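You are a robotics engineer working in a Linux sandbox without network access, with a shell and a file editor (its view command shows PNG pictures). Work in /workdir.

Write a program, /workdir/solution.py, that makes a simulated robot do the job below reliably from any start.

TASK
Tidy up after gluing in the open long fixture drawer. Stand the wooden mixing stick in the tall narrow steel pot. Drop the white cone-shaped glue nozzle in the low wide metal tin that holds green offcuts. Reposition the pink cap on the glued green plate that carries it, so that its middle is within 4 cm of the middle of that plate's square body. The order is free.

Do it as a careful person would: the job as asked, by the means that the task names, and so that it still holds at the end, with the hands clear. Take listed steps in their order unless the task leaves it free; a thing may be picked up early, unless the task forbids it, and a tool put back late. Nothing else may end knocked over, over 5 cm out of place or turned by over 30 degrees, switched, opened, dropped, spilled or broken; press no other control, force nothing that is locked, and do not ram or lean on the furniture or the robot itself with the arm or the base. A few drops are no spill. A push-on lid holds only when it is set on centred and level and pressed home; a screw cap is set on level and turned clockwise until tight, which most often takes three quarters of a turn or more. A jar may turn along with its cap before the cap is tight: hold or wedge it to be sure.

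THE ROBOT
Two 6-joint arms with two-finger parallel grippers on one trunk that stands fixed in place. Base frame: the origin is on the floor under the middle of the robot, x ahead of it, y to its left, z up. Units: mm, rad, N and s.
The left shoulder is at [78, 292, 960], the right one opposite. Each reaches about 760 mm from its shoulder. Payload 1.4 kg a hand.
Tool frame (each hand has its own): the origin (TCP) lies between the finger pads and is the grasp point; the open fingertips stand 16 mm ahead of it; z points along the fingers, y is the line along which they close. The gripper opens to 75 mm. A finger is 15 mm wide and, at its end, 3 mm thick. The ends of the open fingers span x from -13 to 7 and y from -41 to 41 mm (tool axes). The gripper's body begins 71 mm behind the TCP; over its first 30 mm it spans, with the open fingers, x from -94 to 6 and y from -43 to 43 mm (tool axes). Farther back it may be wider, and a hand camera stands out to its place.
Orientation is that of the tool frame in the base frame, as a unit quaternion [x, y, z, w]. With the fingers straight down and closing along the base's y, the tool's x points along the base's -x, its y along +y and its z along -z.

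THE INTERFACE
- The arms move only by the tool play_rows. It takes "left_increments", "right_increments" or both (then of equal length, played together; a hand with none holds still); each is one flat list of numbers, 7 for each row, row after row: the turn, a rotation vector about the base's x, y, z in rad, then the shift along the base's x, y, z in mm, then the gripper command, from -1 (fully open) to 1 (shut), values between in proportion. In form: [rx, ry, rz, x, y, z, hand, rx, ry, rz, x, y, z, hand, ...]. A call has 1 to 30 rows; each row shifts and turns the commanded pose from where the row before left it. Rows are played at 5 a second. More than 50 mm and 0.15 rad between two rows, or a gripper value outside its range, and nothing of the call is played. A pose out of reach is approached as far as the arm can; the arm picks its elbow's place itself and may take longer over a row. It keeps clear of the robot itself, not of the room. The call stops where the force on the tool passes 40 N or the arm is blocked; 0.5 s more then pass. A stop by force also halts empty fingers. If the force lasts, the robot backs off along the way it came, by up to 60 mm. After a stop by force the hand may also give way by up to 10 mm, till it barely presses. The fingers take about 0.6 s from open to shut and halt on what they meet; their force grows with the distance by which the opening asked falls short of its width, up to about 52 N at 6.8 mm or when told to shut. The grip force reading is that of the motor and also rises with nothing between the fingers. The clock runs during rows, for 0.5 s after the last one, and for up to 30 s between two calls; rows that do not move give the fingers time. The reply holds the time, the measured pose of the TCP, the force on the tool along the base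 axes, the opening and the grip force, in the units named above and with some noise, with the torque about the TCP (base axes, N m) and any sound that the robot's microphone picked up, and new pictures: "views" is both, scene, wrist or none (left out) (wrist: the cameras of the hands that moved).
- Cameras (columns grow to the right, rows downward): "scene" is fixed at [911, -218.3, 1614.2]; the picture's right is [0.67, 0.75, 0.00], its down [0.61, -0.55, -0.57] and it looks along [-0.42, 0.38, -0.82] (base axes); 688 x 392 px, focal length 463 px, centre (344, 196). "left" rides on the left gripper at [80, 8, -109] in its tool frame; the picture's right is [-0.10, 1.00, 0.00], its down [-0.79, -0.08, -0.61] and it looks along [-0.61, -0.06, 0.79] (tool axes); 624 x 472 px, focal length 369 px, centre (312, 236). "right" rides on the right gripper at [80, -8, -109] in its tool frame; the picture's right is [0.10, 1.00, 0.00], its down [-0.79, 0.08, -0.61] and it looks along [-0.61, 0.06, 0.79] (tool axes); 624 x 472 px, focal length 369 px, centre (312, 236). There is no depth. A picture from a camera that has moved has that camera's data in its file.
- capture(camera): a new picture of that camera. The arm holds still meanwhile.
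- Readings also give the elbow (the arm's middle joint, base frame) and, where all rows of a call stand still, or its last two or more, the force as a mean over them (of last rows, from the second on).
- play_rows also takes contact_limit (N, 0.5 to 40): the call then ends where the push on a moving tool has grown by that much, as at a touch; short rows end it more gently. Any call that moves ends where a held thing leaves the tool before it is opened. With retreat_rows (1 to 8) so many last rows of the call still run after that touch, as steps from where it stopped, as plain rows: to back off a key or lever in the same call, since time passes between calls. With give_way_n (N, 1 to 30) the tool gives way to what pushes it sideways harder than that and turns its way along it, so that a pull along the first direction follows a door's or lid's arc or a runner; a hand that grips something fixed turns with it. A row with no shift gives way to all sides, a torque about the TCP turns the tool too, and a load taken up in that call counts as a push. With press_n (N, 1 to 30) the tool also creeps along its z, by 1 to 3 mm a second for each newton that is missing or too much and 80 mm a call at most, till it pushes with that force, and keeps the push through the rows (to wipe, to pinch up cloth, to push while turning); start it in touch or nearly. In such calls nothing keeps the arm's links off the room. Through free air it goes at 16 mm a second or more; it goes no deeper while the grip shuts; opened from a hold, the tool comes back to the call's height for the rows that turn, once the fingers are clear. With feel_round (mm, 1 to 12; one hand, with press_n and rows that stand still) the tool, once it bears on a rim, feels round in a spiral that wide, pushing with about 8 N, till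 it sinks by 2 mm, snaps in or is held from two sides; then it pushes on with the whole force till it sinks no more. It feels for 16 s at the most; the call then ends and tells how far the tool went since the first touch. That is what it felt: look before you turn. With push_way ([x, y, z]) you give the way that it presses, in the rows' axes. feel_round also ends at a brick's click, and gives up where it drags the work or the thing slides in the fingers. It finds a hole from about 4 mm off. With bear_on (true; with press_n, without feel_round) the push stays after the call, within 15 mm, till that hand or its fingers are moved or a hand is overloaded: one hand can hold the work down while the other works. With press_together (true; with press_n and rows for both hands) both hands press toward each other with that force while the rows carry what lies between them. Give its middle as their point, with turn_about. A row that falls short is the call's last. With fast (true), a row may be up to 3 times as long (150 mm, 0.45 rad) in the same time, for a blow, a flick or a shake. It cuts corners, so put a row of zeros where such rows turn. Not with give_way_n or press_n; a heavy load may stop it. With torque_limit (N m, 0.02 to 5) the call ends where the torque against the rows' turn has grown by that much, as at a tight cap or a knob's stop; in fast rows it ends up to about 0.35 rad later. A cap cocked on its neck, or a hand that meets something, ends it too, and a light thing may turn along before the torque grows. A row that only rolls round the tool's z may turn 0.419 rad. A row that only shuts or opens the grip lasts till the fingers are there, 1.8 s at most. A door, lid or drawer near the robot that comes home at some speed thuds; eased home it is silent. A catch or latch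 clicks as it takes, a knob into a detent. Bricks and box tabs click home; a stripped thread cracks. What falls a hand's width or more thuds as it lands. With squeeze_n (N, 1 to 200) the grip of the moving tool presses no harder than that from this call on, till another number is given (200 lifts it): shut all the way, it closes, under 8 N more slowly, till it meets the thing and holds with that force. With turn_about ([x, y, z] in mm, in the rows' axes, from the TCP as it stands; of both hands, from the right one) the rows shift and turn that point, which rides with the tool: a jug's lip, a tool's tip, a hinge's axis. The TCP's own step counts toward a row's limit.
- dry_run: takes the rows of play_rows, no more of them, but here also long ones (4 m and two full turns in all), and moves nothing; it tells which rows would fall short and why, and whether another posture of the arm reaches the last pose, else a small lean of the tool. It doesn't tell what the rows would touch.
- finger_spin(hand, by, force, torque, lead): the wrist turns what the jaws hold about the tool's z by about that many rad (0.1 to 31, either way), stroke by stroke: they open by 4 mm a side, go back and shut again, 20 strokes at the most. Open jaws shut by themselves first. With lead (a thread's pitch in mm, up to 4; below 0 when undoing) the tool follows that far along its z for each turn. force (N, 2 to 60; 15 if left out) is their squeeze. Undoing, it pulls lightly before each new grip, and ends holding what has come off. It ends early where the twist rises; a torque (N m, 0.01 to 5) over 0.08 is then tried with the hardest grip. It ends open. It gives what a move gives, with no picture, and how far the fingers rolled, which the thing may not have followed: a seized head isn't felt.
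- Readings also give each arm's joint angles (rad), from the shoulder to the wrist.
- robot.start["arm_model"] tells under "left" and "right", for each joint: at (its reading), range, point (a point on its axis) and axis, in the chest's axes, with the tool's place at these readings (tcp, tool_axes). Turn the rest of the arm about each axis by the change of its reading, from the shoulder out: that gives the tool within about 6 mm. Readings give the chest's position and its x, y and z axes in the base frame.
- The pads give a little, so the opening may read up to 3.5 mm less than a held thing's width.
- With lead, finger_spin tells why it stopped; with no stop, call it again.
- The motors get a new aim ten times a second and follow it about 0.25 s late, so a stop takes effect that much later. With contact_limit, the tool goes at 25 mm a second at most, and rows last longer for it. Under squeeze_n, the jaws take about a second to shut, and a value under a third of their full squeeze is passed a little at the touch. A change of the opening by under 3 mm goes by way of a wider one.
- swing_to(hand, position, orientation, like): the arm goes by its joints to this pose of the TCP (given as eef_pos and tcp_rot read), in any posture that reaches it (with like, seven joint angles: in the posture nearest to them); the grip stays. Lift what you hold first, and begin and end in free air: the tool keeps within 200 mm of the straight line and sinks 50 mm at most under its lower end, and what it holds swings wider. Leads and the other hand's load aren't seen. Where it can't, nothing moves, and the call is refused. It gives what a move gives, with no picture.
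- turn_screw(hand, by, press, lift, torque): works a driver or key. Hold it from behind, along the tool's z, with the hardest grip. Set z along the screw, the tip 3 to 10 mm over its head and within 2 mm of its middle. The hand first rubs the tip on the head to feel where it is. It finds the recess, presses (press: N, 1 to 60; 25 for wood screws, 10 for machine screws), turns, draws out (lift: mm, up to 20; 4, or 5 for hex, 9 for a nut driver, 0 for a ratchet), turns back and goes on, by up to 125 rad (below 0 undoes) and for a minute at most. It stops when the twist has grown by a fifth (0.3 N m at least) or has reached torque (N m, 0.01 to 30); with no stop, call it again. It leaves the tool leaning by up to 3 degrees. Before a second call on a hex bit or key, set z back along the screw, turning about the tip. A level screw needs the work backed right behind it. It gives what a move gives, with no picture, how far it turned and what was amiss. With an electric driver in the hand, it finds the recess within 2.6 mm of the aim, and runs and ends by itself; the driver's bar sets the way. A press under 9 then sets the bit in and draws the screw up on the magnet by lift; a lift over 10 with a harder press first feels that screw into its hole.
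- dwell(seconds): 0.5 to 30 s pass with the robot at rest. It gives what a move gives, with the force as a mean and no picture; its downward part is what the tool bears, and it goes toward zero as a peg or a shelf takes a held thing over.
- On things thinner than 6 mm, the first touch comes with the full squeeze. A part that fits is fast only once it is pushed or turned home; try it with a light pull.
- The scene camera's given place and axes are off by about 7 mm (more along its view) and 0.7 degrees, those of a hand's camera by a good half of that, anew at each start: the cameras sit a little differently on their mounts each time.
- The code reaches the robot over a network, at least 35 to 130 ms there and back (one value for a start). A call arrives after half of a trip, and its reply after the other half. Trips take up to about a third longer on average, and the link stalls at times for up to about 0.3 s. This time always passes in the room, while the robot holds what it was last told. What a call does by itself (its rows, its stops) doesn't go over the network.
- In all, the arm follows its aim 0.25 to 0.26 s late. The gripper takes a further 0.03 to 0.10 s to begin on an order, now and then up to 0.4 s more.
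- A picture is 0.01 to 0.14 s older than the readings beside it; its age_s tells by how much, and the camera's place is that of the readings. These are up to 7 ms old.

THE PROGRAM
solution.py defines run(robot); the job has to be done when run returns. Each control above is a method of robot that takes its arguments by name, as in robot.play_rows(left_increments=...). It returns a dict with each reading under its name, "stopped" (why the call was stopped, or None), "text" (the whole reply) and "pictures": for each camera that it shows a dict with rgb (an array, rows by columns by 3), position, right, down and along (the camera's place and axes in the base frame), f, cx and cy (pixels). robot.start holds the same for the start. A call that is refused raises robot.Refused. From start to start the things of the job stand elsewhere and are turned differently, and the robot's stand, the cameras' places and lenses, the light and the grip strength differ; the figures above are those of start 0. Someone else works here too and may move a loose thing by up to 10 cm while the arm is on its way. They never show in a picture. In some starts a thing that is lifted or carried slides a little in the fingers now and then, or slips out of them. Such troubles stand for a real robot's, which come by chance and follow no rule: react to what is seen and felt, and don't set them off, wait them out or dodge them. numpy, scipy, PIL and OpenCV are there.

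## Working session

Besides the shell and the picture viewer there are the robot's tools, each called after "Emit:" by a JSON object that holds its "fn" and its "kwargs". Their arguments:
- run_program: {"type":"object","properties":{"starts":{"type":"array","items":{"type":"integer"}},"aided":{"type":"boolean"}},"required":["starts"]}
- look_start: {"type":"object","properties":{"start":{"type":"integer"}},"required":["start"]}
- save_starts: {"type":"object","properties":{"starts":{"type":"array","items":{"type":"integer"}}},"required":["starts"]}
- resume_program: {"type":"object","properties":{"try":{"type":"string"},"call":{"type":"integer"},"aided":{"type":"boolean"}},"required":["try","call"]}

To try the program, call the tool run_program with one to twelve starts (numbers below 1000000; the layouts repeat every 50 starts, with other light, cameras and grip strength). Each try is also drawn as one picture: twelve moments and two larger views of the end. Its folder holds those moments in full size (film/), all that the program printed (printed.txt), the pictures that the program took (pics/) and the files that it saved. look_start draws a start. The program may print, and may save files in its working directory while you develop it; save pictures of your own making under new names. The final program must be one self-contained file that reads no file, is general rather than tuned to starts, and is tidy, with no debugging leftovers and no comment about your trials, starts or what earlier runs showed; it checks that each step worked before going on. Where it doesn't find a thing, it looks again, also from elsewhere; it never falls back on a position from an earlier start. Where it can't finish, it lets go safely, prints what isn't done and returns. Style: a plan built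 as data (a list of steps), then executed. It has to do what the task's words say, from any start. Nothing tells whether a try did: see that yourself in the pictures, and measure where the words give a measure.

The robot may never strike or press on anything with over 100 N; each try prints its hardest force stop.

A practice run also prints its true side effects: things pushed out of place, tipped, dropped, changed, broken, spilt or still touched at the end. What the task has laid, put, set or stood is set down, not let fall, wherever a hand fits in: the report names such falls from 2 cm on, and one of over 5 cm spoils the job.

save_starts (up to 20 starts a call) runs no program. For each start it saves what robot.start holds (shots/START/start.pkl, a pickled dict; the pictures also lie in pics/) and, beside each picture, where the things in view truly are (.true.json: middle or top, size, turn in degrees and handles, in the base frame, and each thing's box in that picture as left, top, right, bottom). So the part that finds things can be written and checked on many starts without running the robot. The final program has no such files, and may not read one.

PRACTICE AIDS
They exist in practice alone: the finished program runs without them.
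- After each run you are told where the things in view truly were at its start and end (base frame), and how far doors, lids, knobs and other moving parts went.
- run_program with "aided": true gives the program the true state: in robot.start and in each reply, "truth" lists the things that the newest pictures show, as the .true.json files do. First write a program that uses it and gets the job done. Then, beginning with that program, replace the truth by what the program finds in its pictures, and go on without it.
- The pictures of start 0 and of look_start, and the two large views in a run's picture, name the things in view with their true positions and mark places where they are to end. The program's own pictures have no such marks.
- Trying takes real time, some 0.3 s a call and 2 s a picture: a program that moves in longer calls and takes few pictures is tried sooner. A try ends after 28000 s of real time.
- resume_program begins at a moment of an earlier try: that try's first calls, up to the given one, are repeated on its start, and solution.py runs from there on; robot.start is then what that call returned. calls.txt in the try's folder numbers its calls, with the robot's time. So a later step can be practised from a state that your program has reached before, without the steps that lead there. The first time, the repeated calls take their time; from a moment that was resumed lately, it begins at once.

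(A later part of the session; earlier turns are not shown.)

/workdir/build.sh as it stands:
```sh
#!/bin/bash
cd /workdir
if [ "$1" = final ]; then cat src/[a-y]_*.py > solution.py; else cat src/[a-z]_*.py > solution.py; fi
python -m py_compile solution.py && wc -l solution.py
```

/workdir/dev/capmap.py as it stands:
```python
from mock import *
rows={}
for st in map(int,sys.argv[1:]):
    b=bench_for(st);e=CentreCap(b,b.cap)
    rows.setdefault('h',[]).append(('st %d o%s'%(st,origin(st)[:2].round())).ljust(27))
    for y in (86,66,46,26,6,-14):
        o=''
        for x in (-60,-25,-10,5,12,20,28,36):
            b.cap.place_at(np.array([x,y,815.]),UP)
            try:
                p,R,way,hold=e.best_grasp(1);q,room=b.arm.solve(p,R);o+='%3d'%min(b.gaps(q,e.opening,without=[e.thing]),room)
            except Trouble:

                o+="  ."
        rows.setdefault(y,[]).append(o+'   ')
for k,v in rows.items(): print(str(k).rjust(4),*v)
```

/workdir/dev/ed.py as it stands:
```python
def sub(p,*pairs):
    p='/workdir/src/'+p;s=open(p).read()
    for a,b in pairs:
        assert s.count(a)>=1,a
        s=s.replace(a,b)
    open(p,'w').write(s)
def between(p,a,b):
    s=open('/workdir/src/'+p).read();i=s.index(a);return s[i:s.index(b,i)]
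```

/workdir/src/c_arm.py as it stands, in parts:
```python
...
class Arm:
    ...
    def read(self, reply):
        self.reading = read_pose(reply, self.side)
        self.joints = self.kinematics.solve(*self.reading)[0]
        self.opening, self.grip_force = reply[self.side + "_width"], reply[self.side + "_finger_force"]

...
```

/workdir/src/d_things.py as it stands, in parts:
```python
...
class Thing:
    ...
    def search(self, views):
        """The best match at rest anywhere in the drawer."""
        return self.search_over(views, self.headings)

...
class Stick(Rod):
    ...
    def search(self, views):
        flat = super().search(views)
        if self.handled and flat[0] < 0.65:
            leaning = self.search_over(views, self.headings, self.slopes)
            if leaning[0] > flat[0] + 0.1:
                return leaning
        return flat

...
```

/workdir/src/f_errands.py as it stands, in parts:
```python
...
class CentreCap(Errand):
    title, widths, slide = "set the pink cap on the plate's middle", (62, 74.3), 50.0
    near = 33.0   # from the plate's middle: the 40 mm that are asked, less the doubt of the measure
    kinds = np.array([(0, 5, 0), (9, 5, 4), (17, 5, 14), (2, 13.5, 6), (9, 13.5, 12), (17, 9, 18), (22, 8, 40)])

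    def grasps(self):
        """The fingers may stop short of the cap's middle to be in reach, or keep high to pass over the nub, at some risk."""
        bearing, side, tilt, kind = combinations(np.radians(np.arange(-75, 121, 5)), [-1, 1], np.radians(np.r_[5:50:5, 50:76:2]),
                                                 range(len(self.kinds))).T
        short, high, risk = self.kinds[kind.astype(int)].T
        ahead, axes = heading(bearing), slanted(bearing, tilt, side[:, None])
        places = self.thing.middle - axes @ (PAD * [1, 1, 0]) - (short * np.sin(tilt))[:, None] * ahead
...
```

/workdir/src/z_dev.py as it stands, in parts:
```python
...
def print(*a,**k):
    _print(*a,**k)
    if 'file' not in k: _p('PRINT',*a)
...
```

Emit:
{"fn": "run_program", "kwargs": {"starts": [351,353,358,368,373,375], "aided": true}}

```text
start 351: the program ran to its end; ended at 334 s after 118 calls; force stops 0; side effects: none; picture: runs/040_start351/film.png
truly, at the start (base frame, mm): mixing stick middle [588.0, -15.0, 808.0], turned -45.0 degrees; stick pot middle [489.0, 0.0, 797.0], turned -139.0 degrees; glue nozzle middle [551.0, 125.0, 767.0], turned -45.0 degrees; scrap tin middle [734.0, 338.0, 785.0], turned -35.0 degrees; pink cap middle [724.0, 97.0, 815.0], turned -45.0 degrees; glued right-hand green plate middle [689.0, -23.0, 805.0], turned -45.0 degrees
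truly, at the end (base frame, mm): mixing stick middle [493.0, -17.0, 831.0], turned 15.0 degrees; stick pot middle [489.0, 0.0, 797.0], turned -139.0 degrees; glue nozzle middle [734.0, 337.0, 789.0], turned -16.0 degrees; scrap tin middle [734.0, 338.0, 785.0], turned -35.0 degrees; pink cap middle [711.0, 12.0, 815.0], turned -18.0 degrees; glued right-hand green plate middle [690.0, -24.0, 805.0], turned -45.0 degrees; long fixture drawer middle [733.0, 208.0, 752.0], slid to 419.8 (shut 0.0, open 420.0); sprue offcut middle [718.0, 330.0, 779.0], turned -35.0 degrees; sprue offcut middle [749.0, 328.0, 779.0], turned -35.0 degrees; sprue offcut middle [734.0, 356.0, 779.0], turned -35.0 degrees; rubber stamp middle [265.0, -640.0, 799.0], turned -40.0 degrees; glued left-hand green plate middle [984.0, 271.0, 805.0], turned -45.0 degrees
truly, parts that move: long fixture drawer slides from 0 (shut) to 420 (open) mm: 420 at the start, 419.8 to 420 on the way, 419.8 at the end
set the pink cap on the plate's middle: stopped in row 1 (left hand): the held thing left the tool; the commanded pose is now the measured one
all done

start 353: the program ran to its end; ended at 401 s after 136 calls; force stops 0; side effects: none; picture: runs/040_start353/film.png
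truly, at the start (base frame, mm): mixing stick middle [552.0, -50.0, 808.0], turned -45.0 degrees; stick pot middle [414.0, 21.0, 797.0], turned -16.0 degrees; glue nozzle middle [516.0, 89.0, 767.0], turned -45.0 degrees; scrap tin middle [668.0, 269.0, 785.0], turned -35.0 degrees; pink cap middle [688.0, 61.0, 815.0], turned -45.0 degrees; glued right-hand green plate middle [654.0, -58.0, 805.0], turned -45.0 degrees; short fixture drawer middle [556.0, -568.0, 750.0], slid to 0.0 (shut 0.0, open 420.0); rubber stamp middle [230.0, -675.0, 799.0], turned -40.0 degrees; sprue offcut middle [652.0, 262.0, 779.0], turned -35.0 degrees
truly, at the end (base frame, mm): mixing stick middle [411.0, 4.0, 831.0], turned -7.0 degrees; stick pot middle [414.0, 20.0, 797.0], turned -16.0 degrees; glue nozzle middle [670.0, 268.0, 789.0], turned 31.0 degrees; scrap tin middle [668.0, 269.0, 785.0], turned -35.0 degrees; pink cap middle [751.0, -15.0, 815.0], turned -20.0 degrees; glued right-hand green plate middle [655.0, -58.0, 805.0], turned -45.0 degrees; long fixture drawer middle [697.0, 173.0, 752.0], slid to 419.9 (shut 0.0, open 420.0); sprue offcut middle [652.0, 261.0, 779.0], turned -35.0 degrees; sprue offcut middle [683.0, 259.0, 779.0], turned -35.0 degrees; sprue offcut middle [670.0, 287.0, 779.0], turned -35.0 degrees; glued left-hand green plate middle [948.0, 236.0, 805.0], turned -45.0 degrees; short fixture drawer middle [556.0, -568.0, 750.0], slid to 0.0 (shut 0.0, open 420.0); rubber stamp middle [230.0, -675.0, 799.0], turned -40.0 degrees
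truly, parts that move: short fixture drawer slides from 0 (shut) to 420 (open) mm: 0 at the start, 0 to 0 on the way, 0 at the end; long fixture drawer slides from 0 (shut) to 420 (open) mm: 420 at the start, 419.9 to 420 on the way, 419.9 at the end
set the pink cap on the plate's middle: the pink cap is not in the hand
set the pink cap on the plate's middle: there is no room to take the pink cap and put it down
set the pink cap on the plate's middle: there is no room to take the pink cap and put it down
set the pink cap on the plate's middle: there is no room to take the pink cap and put it down
set the pink cap on the plate's middle: there is no room to take the pink cap and put it down
set the pink cap on the plate's middle: there is no room to take the pink cap and put it down
set the pink cap on the plate's middle: there is no room to take the pink cap and put it down
set the pink cap on the plate's middle: there is no room to take the pink cap and put it down
not done: set the pink cap on the plate's middle

start 358: the program ran to its end; ended at 289 s after 100 calls; force stops 0; side effects: none; picture: runs/040_start358/film.png
truly, at the start (base frame, mm): mixing stick middle [552.0, -50.0, 808.0], turned -45.0 degrees; stick pot middle [449.0, 22.0, 797.0], turned -109.0 degrees; glue nozzle middle [516.0, 89.0, 767.0], turned -45.0 degrees; scrap tin middle [616.0, 181.0, 785.0], turned 58.0 degrees; pink cap middle [688.0, 61.0, 815.0], turned -45.0 degrees; glued right-hand green plate middle [654.0, -58.0, 805.0], turned -45.0 degrees; short fixture drawer middle [556.0, -568.0, 750.0], slid to 0.0 (shut 0.0, open 420.0); sprue offcut middle [599.0, 181.0, 779.0], turned 58.0 degrees; sprue offcut middle [625.0, 165.0, 779.0], turned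 58.0 degrees; sprue offcut middle [626.0, 196.0, 779.0], turned 58.0 degrees
truly, at the end (base frame, mm): mixing stick middle [459.0, 8.0, 831.0], turned 126.0 degrees; stick pot middle [449.0, 22.0, 797.0], turned -109.0 degrees; glue nozzle middle [610.0, 183.0, 790.0], turned -102.0 degrees; scrap tin middle [616.0, 181.0, 785.0], turned 58.0 degrees; pink cap middle [689.0, -31.0, 815.0], turned -62.0 degrees; glued right-hand green plate middle [655.0, -58.0, 805.0], turned -45.0 degrees; sprue offcut middle [599.0, 181.0, 779.0], turned 58.0 degrees; sprue offcut middle [625.0, 165.0, 779.0], turned 58.0 degrees; long fixture drawer middle [697.0, 173.0, 752.0], slid to 420.0 (shut 0.0, open 420.0); short fixture drawer middle [556.0, -568.0, 750.0], slid to 0.0 (shut 0.0, open 420.0); glued left-hand green plate middle [948.0, 236.0, 805.0], turned -45.0 degrees
truly, parts that move: short fixture drawer slides from 0 (shut) to 420 (open) mm: 0 at the start, 0 to 0 on the way, 0 at the end; long fixture drawer slides from 0 (shut) to 420 (open) mm: 420 at the start, 420 to 420 on the way, 420 at the end
all done

start 368: the program ran to its end; ended at 458 s after 155 calls; force stops 0; side effects: none; picture: runs/040_start368/film.png
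truly, at the start (base frame, mm): mixing stick middle [552.0, -50.0, 808.0], turned -45.0 degrees; stick pot middle [380.0, -14.0, 797.0], turned 129.0 degrees; glue nozzle middle [516.0, 89.0, 767.0], turned -45.0 degrees; scrap tin middle [677.0, 228.0, 785.0], turned -141.0 degrees; pink cap middle [688.0, 61.0, 815.0], turned -45.0 degrees; glued right-hand green plate middle [654.0, -58.0, 805.0], turned -45.0 degrees
truly, at the end (base frame, mm): mixing stick middle [375.0, -31.0, 831.0], turned -18.0 degrees; stick pot middle [380.0, -14.0, 797.0], turned 129.0 degrees; glue nozzle middle [678.0, 227.0, 789.0], turned 141.0 degrees; scrap tin middle [677.0, 228.0, 785.0], turned -141.0 degrees; pink cap middle [682.0, -21.0, 815.0], turned -54.0 degrees; glued right-hand green plate middle [655.0, -58.0, 805.0], turned -45.0 degrees; sprue offcut middle [664.0, 216.0, 779.0], turned -140.0 degrees; long fixture drawer middle [697.0, 173.0, 752.0], slid to 420.0 (shut 0.0, open 420.0); sprue offcut middle [694.0, 221.0, 779.0], turned -140.0 degrees; sprue offcut middle [673.0, 247.0, 779.0], turned -140.0 degrees; glued left-hand green plate middle [948.0, 236.0, 805.0], turned -45.0 degrees; rubber stamp middle [230.0, -675.0, 799.0], turned -40.0 degrees
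truly, parts that move: long fixture drawer slides from 0 (shut) to 420 (open) mm: 420 at the start, 420 to 420 on the way, 420 at the end
drop the glue nozzle in the tin: stopped in row 6 (left hand): the held thing left the tool; the commanded pose is now the measured one
set the pink cap on the plate's middle: the pink cap is not in the hand
all done

start 373: the program ran to its end; ended at 401 s after 137 calls; force stops 0; side effects: none; picture: runs/040_start373/film.png
truly, at the start (base frame, mm): mixing stick middle [552.0, -50.0, 808.0], turned -45.0 degrees; stick pot middle [386.0, -3.0, 797.0], turned 132.0 degrees; glue nozzle middle [516.0, 90.0, 767.0], turned -45.0 degrees; scrap tin middle [711.0, 302.0, 785.0], turned 41.0 degrees; pink cap middle [688.0, 61.0, 815.0], turned -45.0 degrees; glued right-hand green plate middle [654.0, -58.0, 805.0], turned -45.0 degrees
truly, at the end (base frame, mm): mixing stick middle [374.0, -15.0, 831.0], turned -48.0 degrees; stick pot middle [386.0, -3.0, 797.0], turned 132.0 degrees; glue nozzle middle [706.0, 305.0, 790.0], turned 178.0 degrees; scrap tin middle [711.0, 301.0, 785.0], turned 41.0 degrees; pink cap middle [690.0, -31.0, 815.0], turned -21.0 degrees; glued right-hand green plate middle [654.0, -57.0, 805.0], turned -45.0 degrees; long fixture drawer middle [697.0, 173.0, 752.0], slid to 419.9 (shut 0.0, open 420.0); sprue offcut middle [715.0, 284.0, 779.0], turned 41.0 degrees; sprue offcut middle [694.0, 307.0, 779.0], turned 41.0 degrees; sprue offcut middle [725.0, 313.0, 779.0], turned 41.0 degrees; glued left-hand green plate middle [948.0, 236.0, 805.0], turned -45.0 degrees; rubber stamp middle [230.0, -675.0, 799.0], turned -40.0 degrees
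truly, parts that move: long fixture drawer slides from 0 (shut) to 420 (open) mm: 420 at the start, 419.9 to 420 on the way, 419.9 at the end
set the pink cap on the plate's middle: the pink cap is not in the hand
all done

start 375: the program ran to its end; ended at 324 s after 117 calls; force stops 0; side effects: none; picture: runs/040_start375/film.png
truly, at the start (base frame, mm): mixing stick middle [552.0, -50.0, 808.0], turned -45.0 degrees; stick pot middle [446.0, -13.0, 797.0], turned 79.0 degrees; glue nozzle middle [516.0, 89.0, 767.0], turned -45.0 degrees; scrap tin middle [660.0, 218.0, 785.0], turned 2.0 degrees; pink cap middle [688.0, 61.0, 815.0], turned -45.0 degrees; glued right-hand green plate middle [654.0, -58.0, 805.0], turned -45.0 degrees
truly, at the end (base frame, mm): mixing stick middle [442.0, -30.0, 832.0], turned 44.0 degrees; stick pot middle [446.0, -13.0, 797.0], turned 79.0 degrees; glue nozzle middle [653.0, 222.0, 789.0], turned -103.0 degrees; scrap tin middle [655.0, 217.0, 785.0], turned 2.0 degrees; pink cap middle [693.0, -24.0, 815.0], turned -8.0 degrees; glued right-hand green plate middle [655.0, -58.0, 805.0], turned -45.0 degrees; sprue offcut middle [647.0, 201.0, 779.0], turned 3.0 degrees; sprue offcut middle [645.0, 233.0, 779.0], turned 3.0 degrees; sprue offcut middle [674.0, 218.0, 779.0], turned 2.0 degrees; long fixture drawer middle [697.0, 173.0, 752.0], slid to 419.9 (shut 0.0, open 420.0); glued left-hand green plate middle [948.0, 236.0, 805.0], turned -45.0 degrees; rubber stamp middle [230.0, -675.0, 799.0], turned -40.0 degrees
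truly, parts that move: long fixture drawer slides from 0 (shut) to 420 (open) mm: 420 at the start, 419.9 to 420 on the way, 419.9 at the end
set the pink cap on the plate's middle: the pink cap is not in the hand
all done
```

```bash
cd /workdir; for s in 351 353 358 368 373 375; do echo == $s; grep -h FORCED runs/040_start$s/dev.txt; awk '/grasp.*hold \[-?[0-9.]* +-?0\. +[0-9.]*\]/ && 0 {print}' runs/040_start$s/dev.txt; grep -E "TRUE moved pink|grip 0 -> |PRINT set the pink|grasp|put " runs/040_start$s/dev.txt | tr -s ' ' | cut -c1-140 | awk '/grasp|put/{last=$0;next}{if(last!=""&&$0~/grip/){print last;last=""};print}' | sed -n '5,16p'; done
```

```text
== 351
[  0    0] FORCED short (22, 8)
[ 44 162] grip 0 -> 0.5
[ 58 198] TRUE moved pink cap [-39.6 16. 815. ] -> [-28.3 35.8 815. ] [0. 0. 1.]
[ 58 198] PRINT set the pink cap on the plate's middle: stopped in row 1 (left hand): the held thing left the tool; the commanded pose is no
[ 59 200] TRUE moved pink cap [-28.3 35.8 815. ] -> [-26.9 38.6 815. ] [0. 0. 1.]
[ 74 234] TRUE moved pink cap [-26.2 39.3 815. ] -> [-22.6 41.4 815. ] [ 0. -0. 1.]
[ 66 220] grasp [-38. 36.1 819.9] z [0.88, 0.24, -0.41] y [-0.26, 0.97, 0.0] hold [ 0.8 0. 10.2] gap 9 room 18 0.6s
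[ 74 234] grip 0 -> 71.1
[ 78 242] put [-25.3 -6.5 820.9] z [0.84, 0.36, -0.41] axis [-0.0, 0.0, 1.0] gap 10 room 25 0.0s
[ 86 261] grip 0 -> 0.2
[ 94 276] grasp [ -81.9 -144.5 817.7] z [0.42, -0.0, -0.91] y [0.91, -0.0, 0.42] hold [40. -0. 11.3] gap 5 room 17 0.1s
[102 292] grip 0 -> 6.8
[107 304] put [-165. -159.5 880.5] z [0.79, -0.59, -0.17] axis [-0.11, 0.11, -0.99] gap 35 room 70 0.0s
== 353
[  0    0] FORCED short (22, 8)
[ 46 175] grip 0 -> 0.0
[ 61 212] TRUE moved pink cap [ 9.9 58.9 815. ] -> [ 38.2 60.3 815. ] [0. 0. 1.]
[ 53 195] grasp [-11.6 57.7 822.9] z [0.91, 0.0, -0.41] y [0.0, 1.0, 0.0] hold [-1.3 0. 22.3] gap 1 room 20 0.2s
[ 61 212] grip 0 -> 0.1
[ 61 212] PRINT set the pink cap on the plate's middle: the pink cap is not in the hand
[ 86 280] grasp [ -81. -147.5 818.7] z [0.34, 0.17, -0.93] y [-0.94, 0.0, -0.34] hold [-42.6 0. 19.6] gap 7 room 18 0.1s
[ 93 296] grip 0 -> 7.4
[ 98 307] put [-211.9 -160.2 879.1] z [0.31, -0.83, -0.47] axis [-0.22, 0.22, -0.95] gap 20 room 67 0.0s
[104 322] grip 0 -> 0.0
== 358
[  0    0] FORCED short (9, 13.5)
[ 45 160] grasp [-73.7 63.2 828.8] z [0.81, 0.38, -0.44] y [-0.42, 0.91, 0.0] hold [ 8.5 0. 14.1] gap 21 room 70 0.2s
[ 51 173] grip 0 -> 71.1
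[ 55 180] put [ -8.9 3.7 829.8] z [0.89, 0.13, -0.44] axis [0.0, -0.0, 1.0] gap 22 room 30 0.0s
[ 64 201] grip 0 -> 0.0
[ 75 225] grasp [ -82.4 -144. 817.7] z [0.42, -0.0, -0.91] y [0.91, -0.0, 0.42] hold [40. -0. 11.3] gap 5 room 35 0.1s
[ 82 241] grip 0 -> 7.0
[ 87 255] put [-195.9 -135.9 880.6] z [0.59, 0.8, -0.09] axis [-0.16, 0.0, -0.99] gap 19 room 62 0.0s
[ 95 273] grip 0 -> 0.0
== 368
[  0    0] FORCED short (17, 9)
[ 71 269] put [-204.2 186.7 838.9] z [0.16, 0.7, -0.7] axis [0.45, -0.45, -0.77] gap 9 room 26 0.0s
[ 78 284] grip 0 -> 0.2
[ 89 314] TRUE moved pink cap [-59.4 70.2 815. ] -> [-27.6 80.8 815. ] [0. 0. 1.]
[ 83 298] grasp [-77. 66.2 824.3] z [0.87, 0.23, -0.44] y [-0.26, 0.97, -0.0] hold [ 1.3 -0. 18.6] gap 16 room 58 0.2s
[ 89 314] grip 0 -> 0.0
[ 89 314] PRINT set the pink cap on the plate's middle: the pink cap is not in the hand
[100 346] grasp [-30.4 79.8 819.9] z [0.83, 0.39, -0.41] y [-0.42, 0.91, 0.0] hold [ 4.1 -0. 2.7] gap 9 room 18 0.7s
[109 361] grip 0 -> 72.3
[113 368] put [ -9.7 4.7 820.9] z [0.84, 0.36, -0.41] axis [-0.0, 0.0, 1.0] gap 10 room 24 0.0s
[123 388] grip 0 -> 0.1
[129 401] grasp [ -82.5 -152.6 819. ] z [0.4, 0.34, -0.85] y [-0.91, 0.0, -0.42] hold [-39.4 0. 27.9] gap 6 room 27 0.1s
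[137 417] grip 0 -> 6.7
== 373
[  0    0] FORCED short (17, 9)
[ 59 212] TRUE moved pink cap [-59.4 70.2 815. ] -> [-30.4 69.5 815. ] [0. 0. 1.]
[ 52 195] grasp [-81.9 71.9 824.3] z [0.9, -0.08, -0.44] y [0.09, 1.0, -0.0] hold [ 1.3 0. 18.6] gap 16 room 57 0.2s
[ 59 212] grip 0 -> 0.0
[ 59 212] PRINT set the pink cap on the plate's middle: the pink cap is not in the hand
[ 88 298] TRUE moved pink cap [-30.4 69.5 815. ] -> [-29. 75.2 815. ] [0. 0. 1.]
[ 81 286] grasp [-36.7 69.4 820.3] z [0.84, 0.31, -0.44] y [-0.34, 0.94, 0.0] hold [ 4.4 -0. 3.1] gap 12 room 41 1.1s
[ 90 301] grip 0 -> 72.2
[ 94 308] put [ -0.9 4.9 821.3] z [0.89, 0.13, -0.44] axis [0.0, -0.0, 1.0] gap 13 room 28 0.0s
[101 325] grip 0 -> 0.0
[110 341] grasp [ -81.7 -142.8 817.7] z [0.42, 0.0, -0.91] y [0.91, 0.01, 0.42] hold [40. -0. 11.3] gap 5 room 40 0.1s
[118 356] grip 0 -> 7.2
[123 367] put [-235.5 -200.2 883.2] z [0.37, -0.9, -0.24] axis [0.0, 0.31, -0.95] gap 34 room 33 0.0s
== 375
[  0    0] FORCED short (22, 8)
[ 53 176] TRUE moved pink cap [-57.3 69.5 815. ] -> [-29. 85.1 815. ] [0. 0. 1.]
[ 44 157] grasp [-75.6 55.2 823.3] z [0.69, 0.58, -0.44] y [-0.64, 0.77, 0.0] hold [-1.6 -0. 22.2] gap 15 room 69 0.2s
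[ 53 176] grip 0 -> 0.1
[ 53 176] PRINT set the pink cap on the plate's middle: the pink cap is not in the hand
[ 67 212] TRUE moved pink cap [-29. 85.1 815. ] -> [-17. 85.8 815. ] [0. 0. 1.]
[ 62 201] grasp [-32. 85. 820.3] z [0.84, 0.31, -0.44] y [-0.34, 0.94, 0.0] hold [ 4.4 -0. 3.1] gap 12 room 26 0.9s
[ 70 216] grip 0 -> 72.4
[ 75 224] put [ -9.8 4.7 821.3] z [0.83, 0.35, -0.44] axis [-0.0, -0.0, 1.0] gap 13 room 34 0.0s
[ 80 234] grip 0 -> 71.9
[ 84 246] grip 0 -> 0.1
[ 91 261] grasp [ -81.2 -143.3 817.7] z [0.42, 0.0, -0.91] y [0.91, 0.0, 0.42] hold [40. -0. 11.3] gap 5 room 36 0.1s
[100 279] grip 0 -> 7.1
```

```bash
cd /workdir/dev; cat > w4.py <<'E'
import glob,re,numpy as np,pickle
rows=[]
num=lambda s:np.array([float(x) for x in re.split(r'[ ,]+',s.strip())])
for d in sorted(glob.glob('/workdir/runs/0[2-9]*_start*')):
    try: lines=open(d+'/dev.txt').read().split('\n');L=pickle.load(open(d+'/log.pkl','rb'))
    except Exception: continue
    g=None;moved=0
    for l in lines:
        m=re.search(r'\[ *(\d+) +\d+\] grasp \[(.*?)\] z \[(.*?)\] y \[(.*?)\] hold \[(.*?)\]',l)
        if m:
            p=num(m[2]);g=(int(m[1]),p,num(m[3]),num(m[4]),num(m[5]));moved=0
            continue
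        m=re.search(r'TRUE moved pink cap \[(.*?)\] -> \[(.*?)\]',l)
        if m and g: moved+=(num(m[2])-num(m[1]))[:2]@g[2][:2]/np.hypot(*g[2][:2])
        m=re.search(r'grip 0 -> (.*)',l)
        if m and g:
            n,p,z,y,h=g;g=None
            e=[e for e in L if e['n']<=n][-1]
            if 'pink cap' not in e['truth']: continue
            c=e['truth']['pink cap'][0]
            if np.linalg.norm(c[:2]-p[:2])>50 or abs(h[0])>25 or abs(y[2])>.02: continue
            x=np.cross(y,z);a=z[:2]/np.hypot(*z[:2]);tip=p-1.5*x+16*z
            rows.append((round((tip-c)[:2]@a,1),round(np.degrees(np.arccos(-z[2]))),round(tip[2]-802),'cam dn' if x[2]<0 else 'cam up',float(m[1]),round(moved),round((tip-c)[:2]@y[:2],1),d.split('/')[-1]))
for r in sorted(rows):
    if r[0]<9 or r[4]<60: print(*r)
ok=[r for r in rows if r[0]>=9];print(len(ok),'moved',np.percentile([r[5] for r in ok],[50,75,90,100]),sorted(r[5] for r in ok)[-12:])
E
python w4.py
```

```text
-27.4 50 12 cam dn 0.1 24 -0.7 039_start354
-27.3 50 12 cam dn 0.0 16 -0.9 039_start361
-25.0 45 11 cam dn 0.0 15 -0.2 039_start366
-20.4 50 12 cam dn 0.3 20 -0.1 039_start357
-10.9 55 12 cam dn 0.0 26 0.1 030_start54
-6.9 60 12 cam dn 70.9 0 0.9 030_start58
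-6.8 64 17 cam dn 0.0 29 0.4 040_start373
-6.0 64 16 cam dn 0.1 32 -1.0 040_start375
-5.6 66 16 cam dn 0.1 28 -0.5 040_start353
-4.5 55 12 cam dn 71.5 0 -1.0 030_start73
-2.1 64 17 cam dn 0.0 33 1.1 040_start368
-0.8 65 13 cam dn 71.4 2 0.1 030_start51
-0.2 60 21 cam dn 0.0 34 0.5 035_start214
-0.1 65 13 cam dn 71.0 2 2.6 020_start23
-0.1 65 22 cam dn 70.9 4 1.2 035_start225
-0.0 64 21 cam dn 71.1 0 0.1 040_start358
0.4 55 12 cam dn 71.2 0 -1.8 036_start204
0.6 60 21 cam dn 0.2 14 -1.3 035_start207
1.3 60 21 cam dn 0.0 35 1.4 035_start217
1.5 55 12 cam dn 71.2 0 0.5 020_start19
1.7 55 12 cam dn 70.9 8 2.0 020_start26
2.0 55 12 cam dn 70.6 0 2.0 020_start20
2.3 45 11 cam dn 72.2 0 -0.3 020_start28
2.3 50 12 cam dn 70.6 0 0.1 020_start22
2.4 55 12 cam dn 72.1 0 -1.0 020_start26
2.7 55 12 cam dn 70.6 6 -0.0 020_start16
2.7 60 21 cam dn 71.3 0 0.9 035_start214
3.3 65 13 cam dn 71.0 0 -1.1 020_start23
3.7 45 11 cam dn 72.4 0 0.3 020_start17
3.8 66 13 cam dn 71.1 4 0.5 040_start351
4.0 65 13 cam dn 71.4 0 -1.0 020_start27
4.3 70 22 cam dn 71.2 3 -0.3 035_start225
4.8 65 22 cam dn 71.3 3 -0.3 035_start207
4.8 70 22 cam dn 70.6 0 0.1 036_start227
6.4 65 13 cam dn 71.8 0 0.1 026_start71
6.5 65 13 cam dn 71.0 0 -1.3 020_start25
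6.6 60 21 cam dn 70.7 3 1.4 036_start222
6.8 60 12 cam dn 0.0 45 -0.4 034_start214
7.0 60 12 cam dn 71.8 0 -0.6 034_start216
7.1 65 21 cam dn 70.7 3 -0.2 036_start219
7.3 45 11 cam dn 72.4 0 -0.0 027_start187
7.4 65 13 cam dn 72.1 3 1.9 033_start71
7.5 45 11 cam dn 71.0 0 0.3 037_start281
7.6 60 21 cam dn 70.4 9 0.6 036_start204
7.6 65 13 cam dn 72.4 3 -0.3 020_start27
7.8 65 13 cam dn 71.1 0 1.0 031_start53
8.0 45 11 cam dn 72.2 0 -0.2 034_start202
8.1 45 11 cam dn 72.3 0 0.2 037_start263
8.1 65 13 cam dn 70.7 7 2.4 038_start312
8.2 45 11 cam dn 71.5 2 0.6 037_start267
8.2 45 11 cam dn 72.3 0 -0.5 026_start61
8.2 60 12 cam dn 71.7 3 -0.5 039_start357
8.3 65 13 cam dn 73.6 2 0.9 020_start27
8.4 45 11 cam dn 72.2 0 -0.4 034_start211
8.4 55 12 cam dn 72.1 5 0.1 026_start35
8.5 45 11 cam dn 72.6 0 -0.8 022_start31
8.5 45 11 cam dn 72.7 0 -0.0 034_start228
8.5 65 13 cam dn 72.5 0 0.0 027_start177
8.6 50 12 cam dn 72.3 0 -0.2 026_start37
8.6 60 12 cam dn 70.9 3 -0.3 038_start305
8.7 60 21 cam dn 72.4 1 1.4 035_start214
8.8 45 11 cam dn 72.4 0 0.1 026_start81
8.8 50 12 cam dn 72.3 0 0.9 034_start206
8.8 60 12 cam dn 70.8 0 1.1 026_start36
8.8 60 12 cam dn 72.2 0 1.1 037_start284
8.8 60 12 cam dn 72.4 0 1.2 026_start39
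8.8 65 13 cam dn 71.0 0 1.4 038_start329
54 moved [ 0.  3.  3. 12.] [3, 3, 3, 3, 3, 3, 3, 3, 3, 5, 9, 12]
```

```bash
cd /workdir; export OMP_NUM_THREADS=1 OPENBLAS_NUM_THREADS=1; python - <<'E'
import sys;sys.path.insert(0,'dev')
from ed import *
sub('f_errands.py',("[(0, 5, 0), (9, 5, 4), (17, 5, 14), (2, 13.5, 6), (9, 13.5, 12), (17, 9, 18), (22, 8, 40)]","[(0, 5, 0), (9, 5, 4), (13, 5, 11), (17, 4, 22), (2, 13.5, 6), (8, 13.5, 13)]"))
E
cd dev; (python capmap.py 1 8 > /tmp/c1.txt & python capmap.py 3 14 > /tmp/c2.txt; wait); paste /tmp/c1.txt /tmp/c2.txt
```

```text
   h st 1 o[717.   5.]           st 8 o[681. -31.]          	   h st 3 o[681. -31.]           st 14 o[646.   5.]         
  86  12  3  1  .  .  .  .  .     12  9  9  0  0  0  .  .   	  86  12 12  6  0  2  .  .  .     13 13 13 10 10  5  3  .   
  66  12  9  1  1  .  .  .  .     12 12 10  2  1  0  .  .   	  66  12 11  8  6  6  0  .  .     14 13 10  9  5  6  3  .   
  46  12  9  9  3  0  .  .  .     11  8  9  4  6  3  .  .   	  46  12  9  9  4  7  3  .  .     14 12  7  9  8  7  4  3   
  26  12  6  8  6  3  3  .  .     10 10  9 11  8  1  2  .   	  26  12 12  9 11  8  2  2  .     13 14 13 13 11 10  7  3   
   6   9 12 12  9  6  2  1  .     14 12 12 11  8  5  1  .   	   6  13 12 12 11  8  5  2  .     11 14 14 13 13 10  9  2   
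 -14  12 12 11  6  7  4  2  .     12 12 10  8  8  3  3  .   	 -14  12 12 11  8  7  3  3  .     11 14 12  9  9  6 10  6   
```

```bash
cd /workdir; ./build.sh; grep -n "^_FORCE=\|^_DROP=" solution.py
```

```text
1577 solution.py
1505:_DROP={}
1548:_FORCE={}
```

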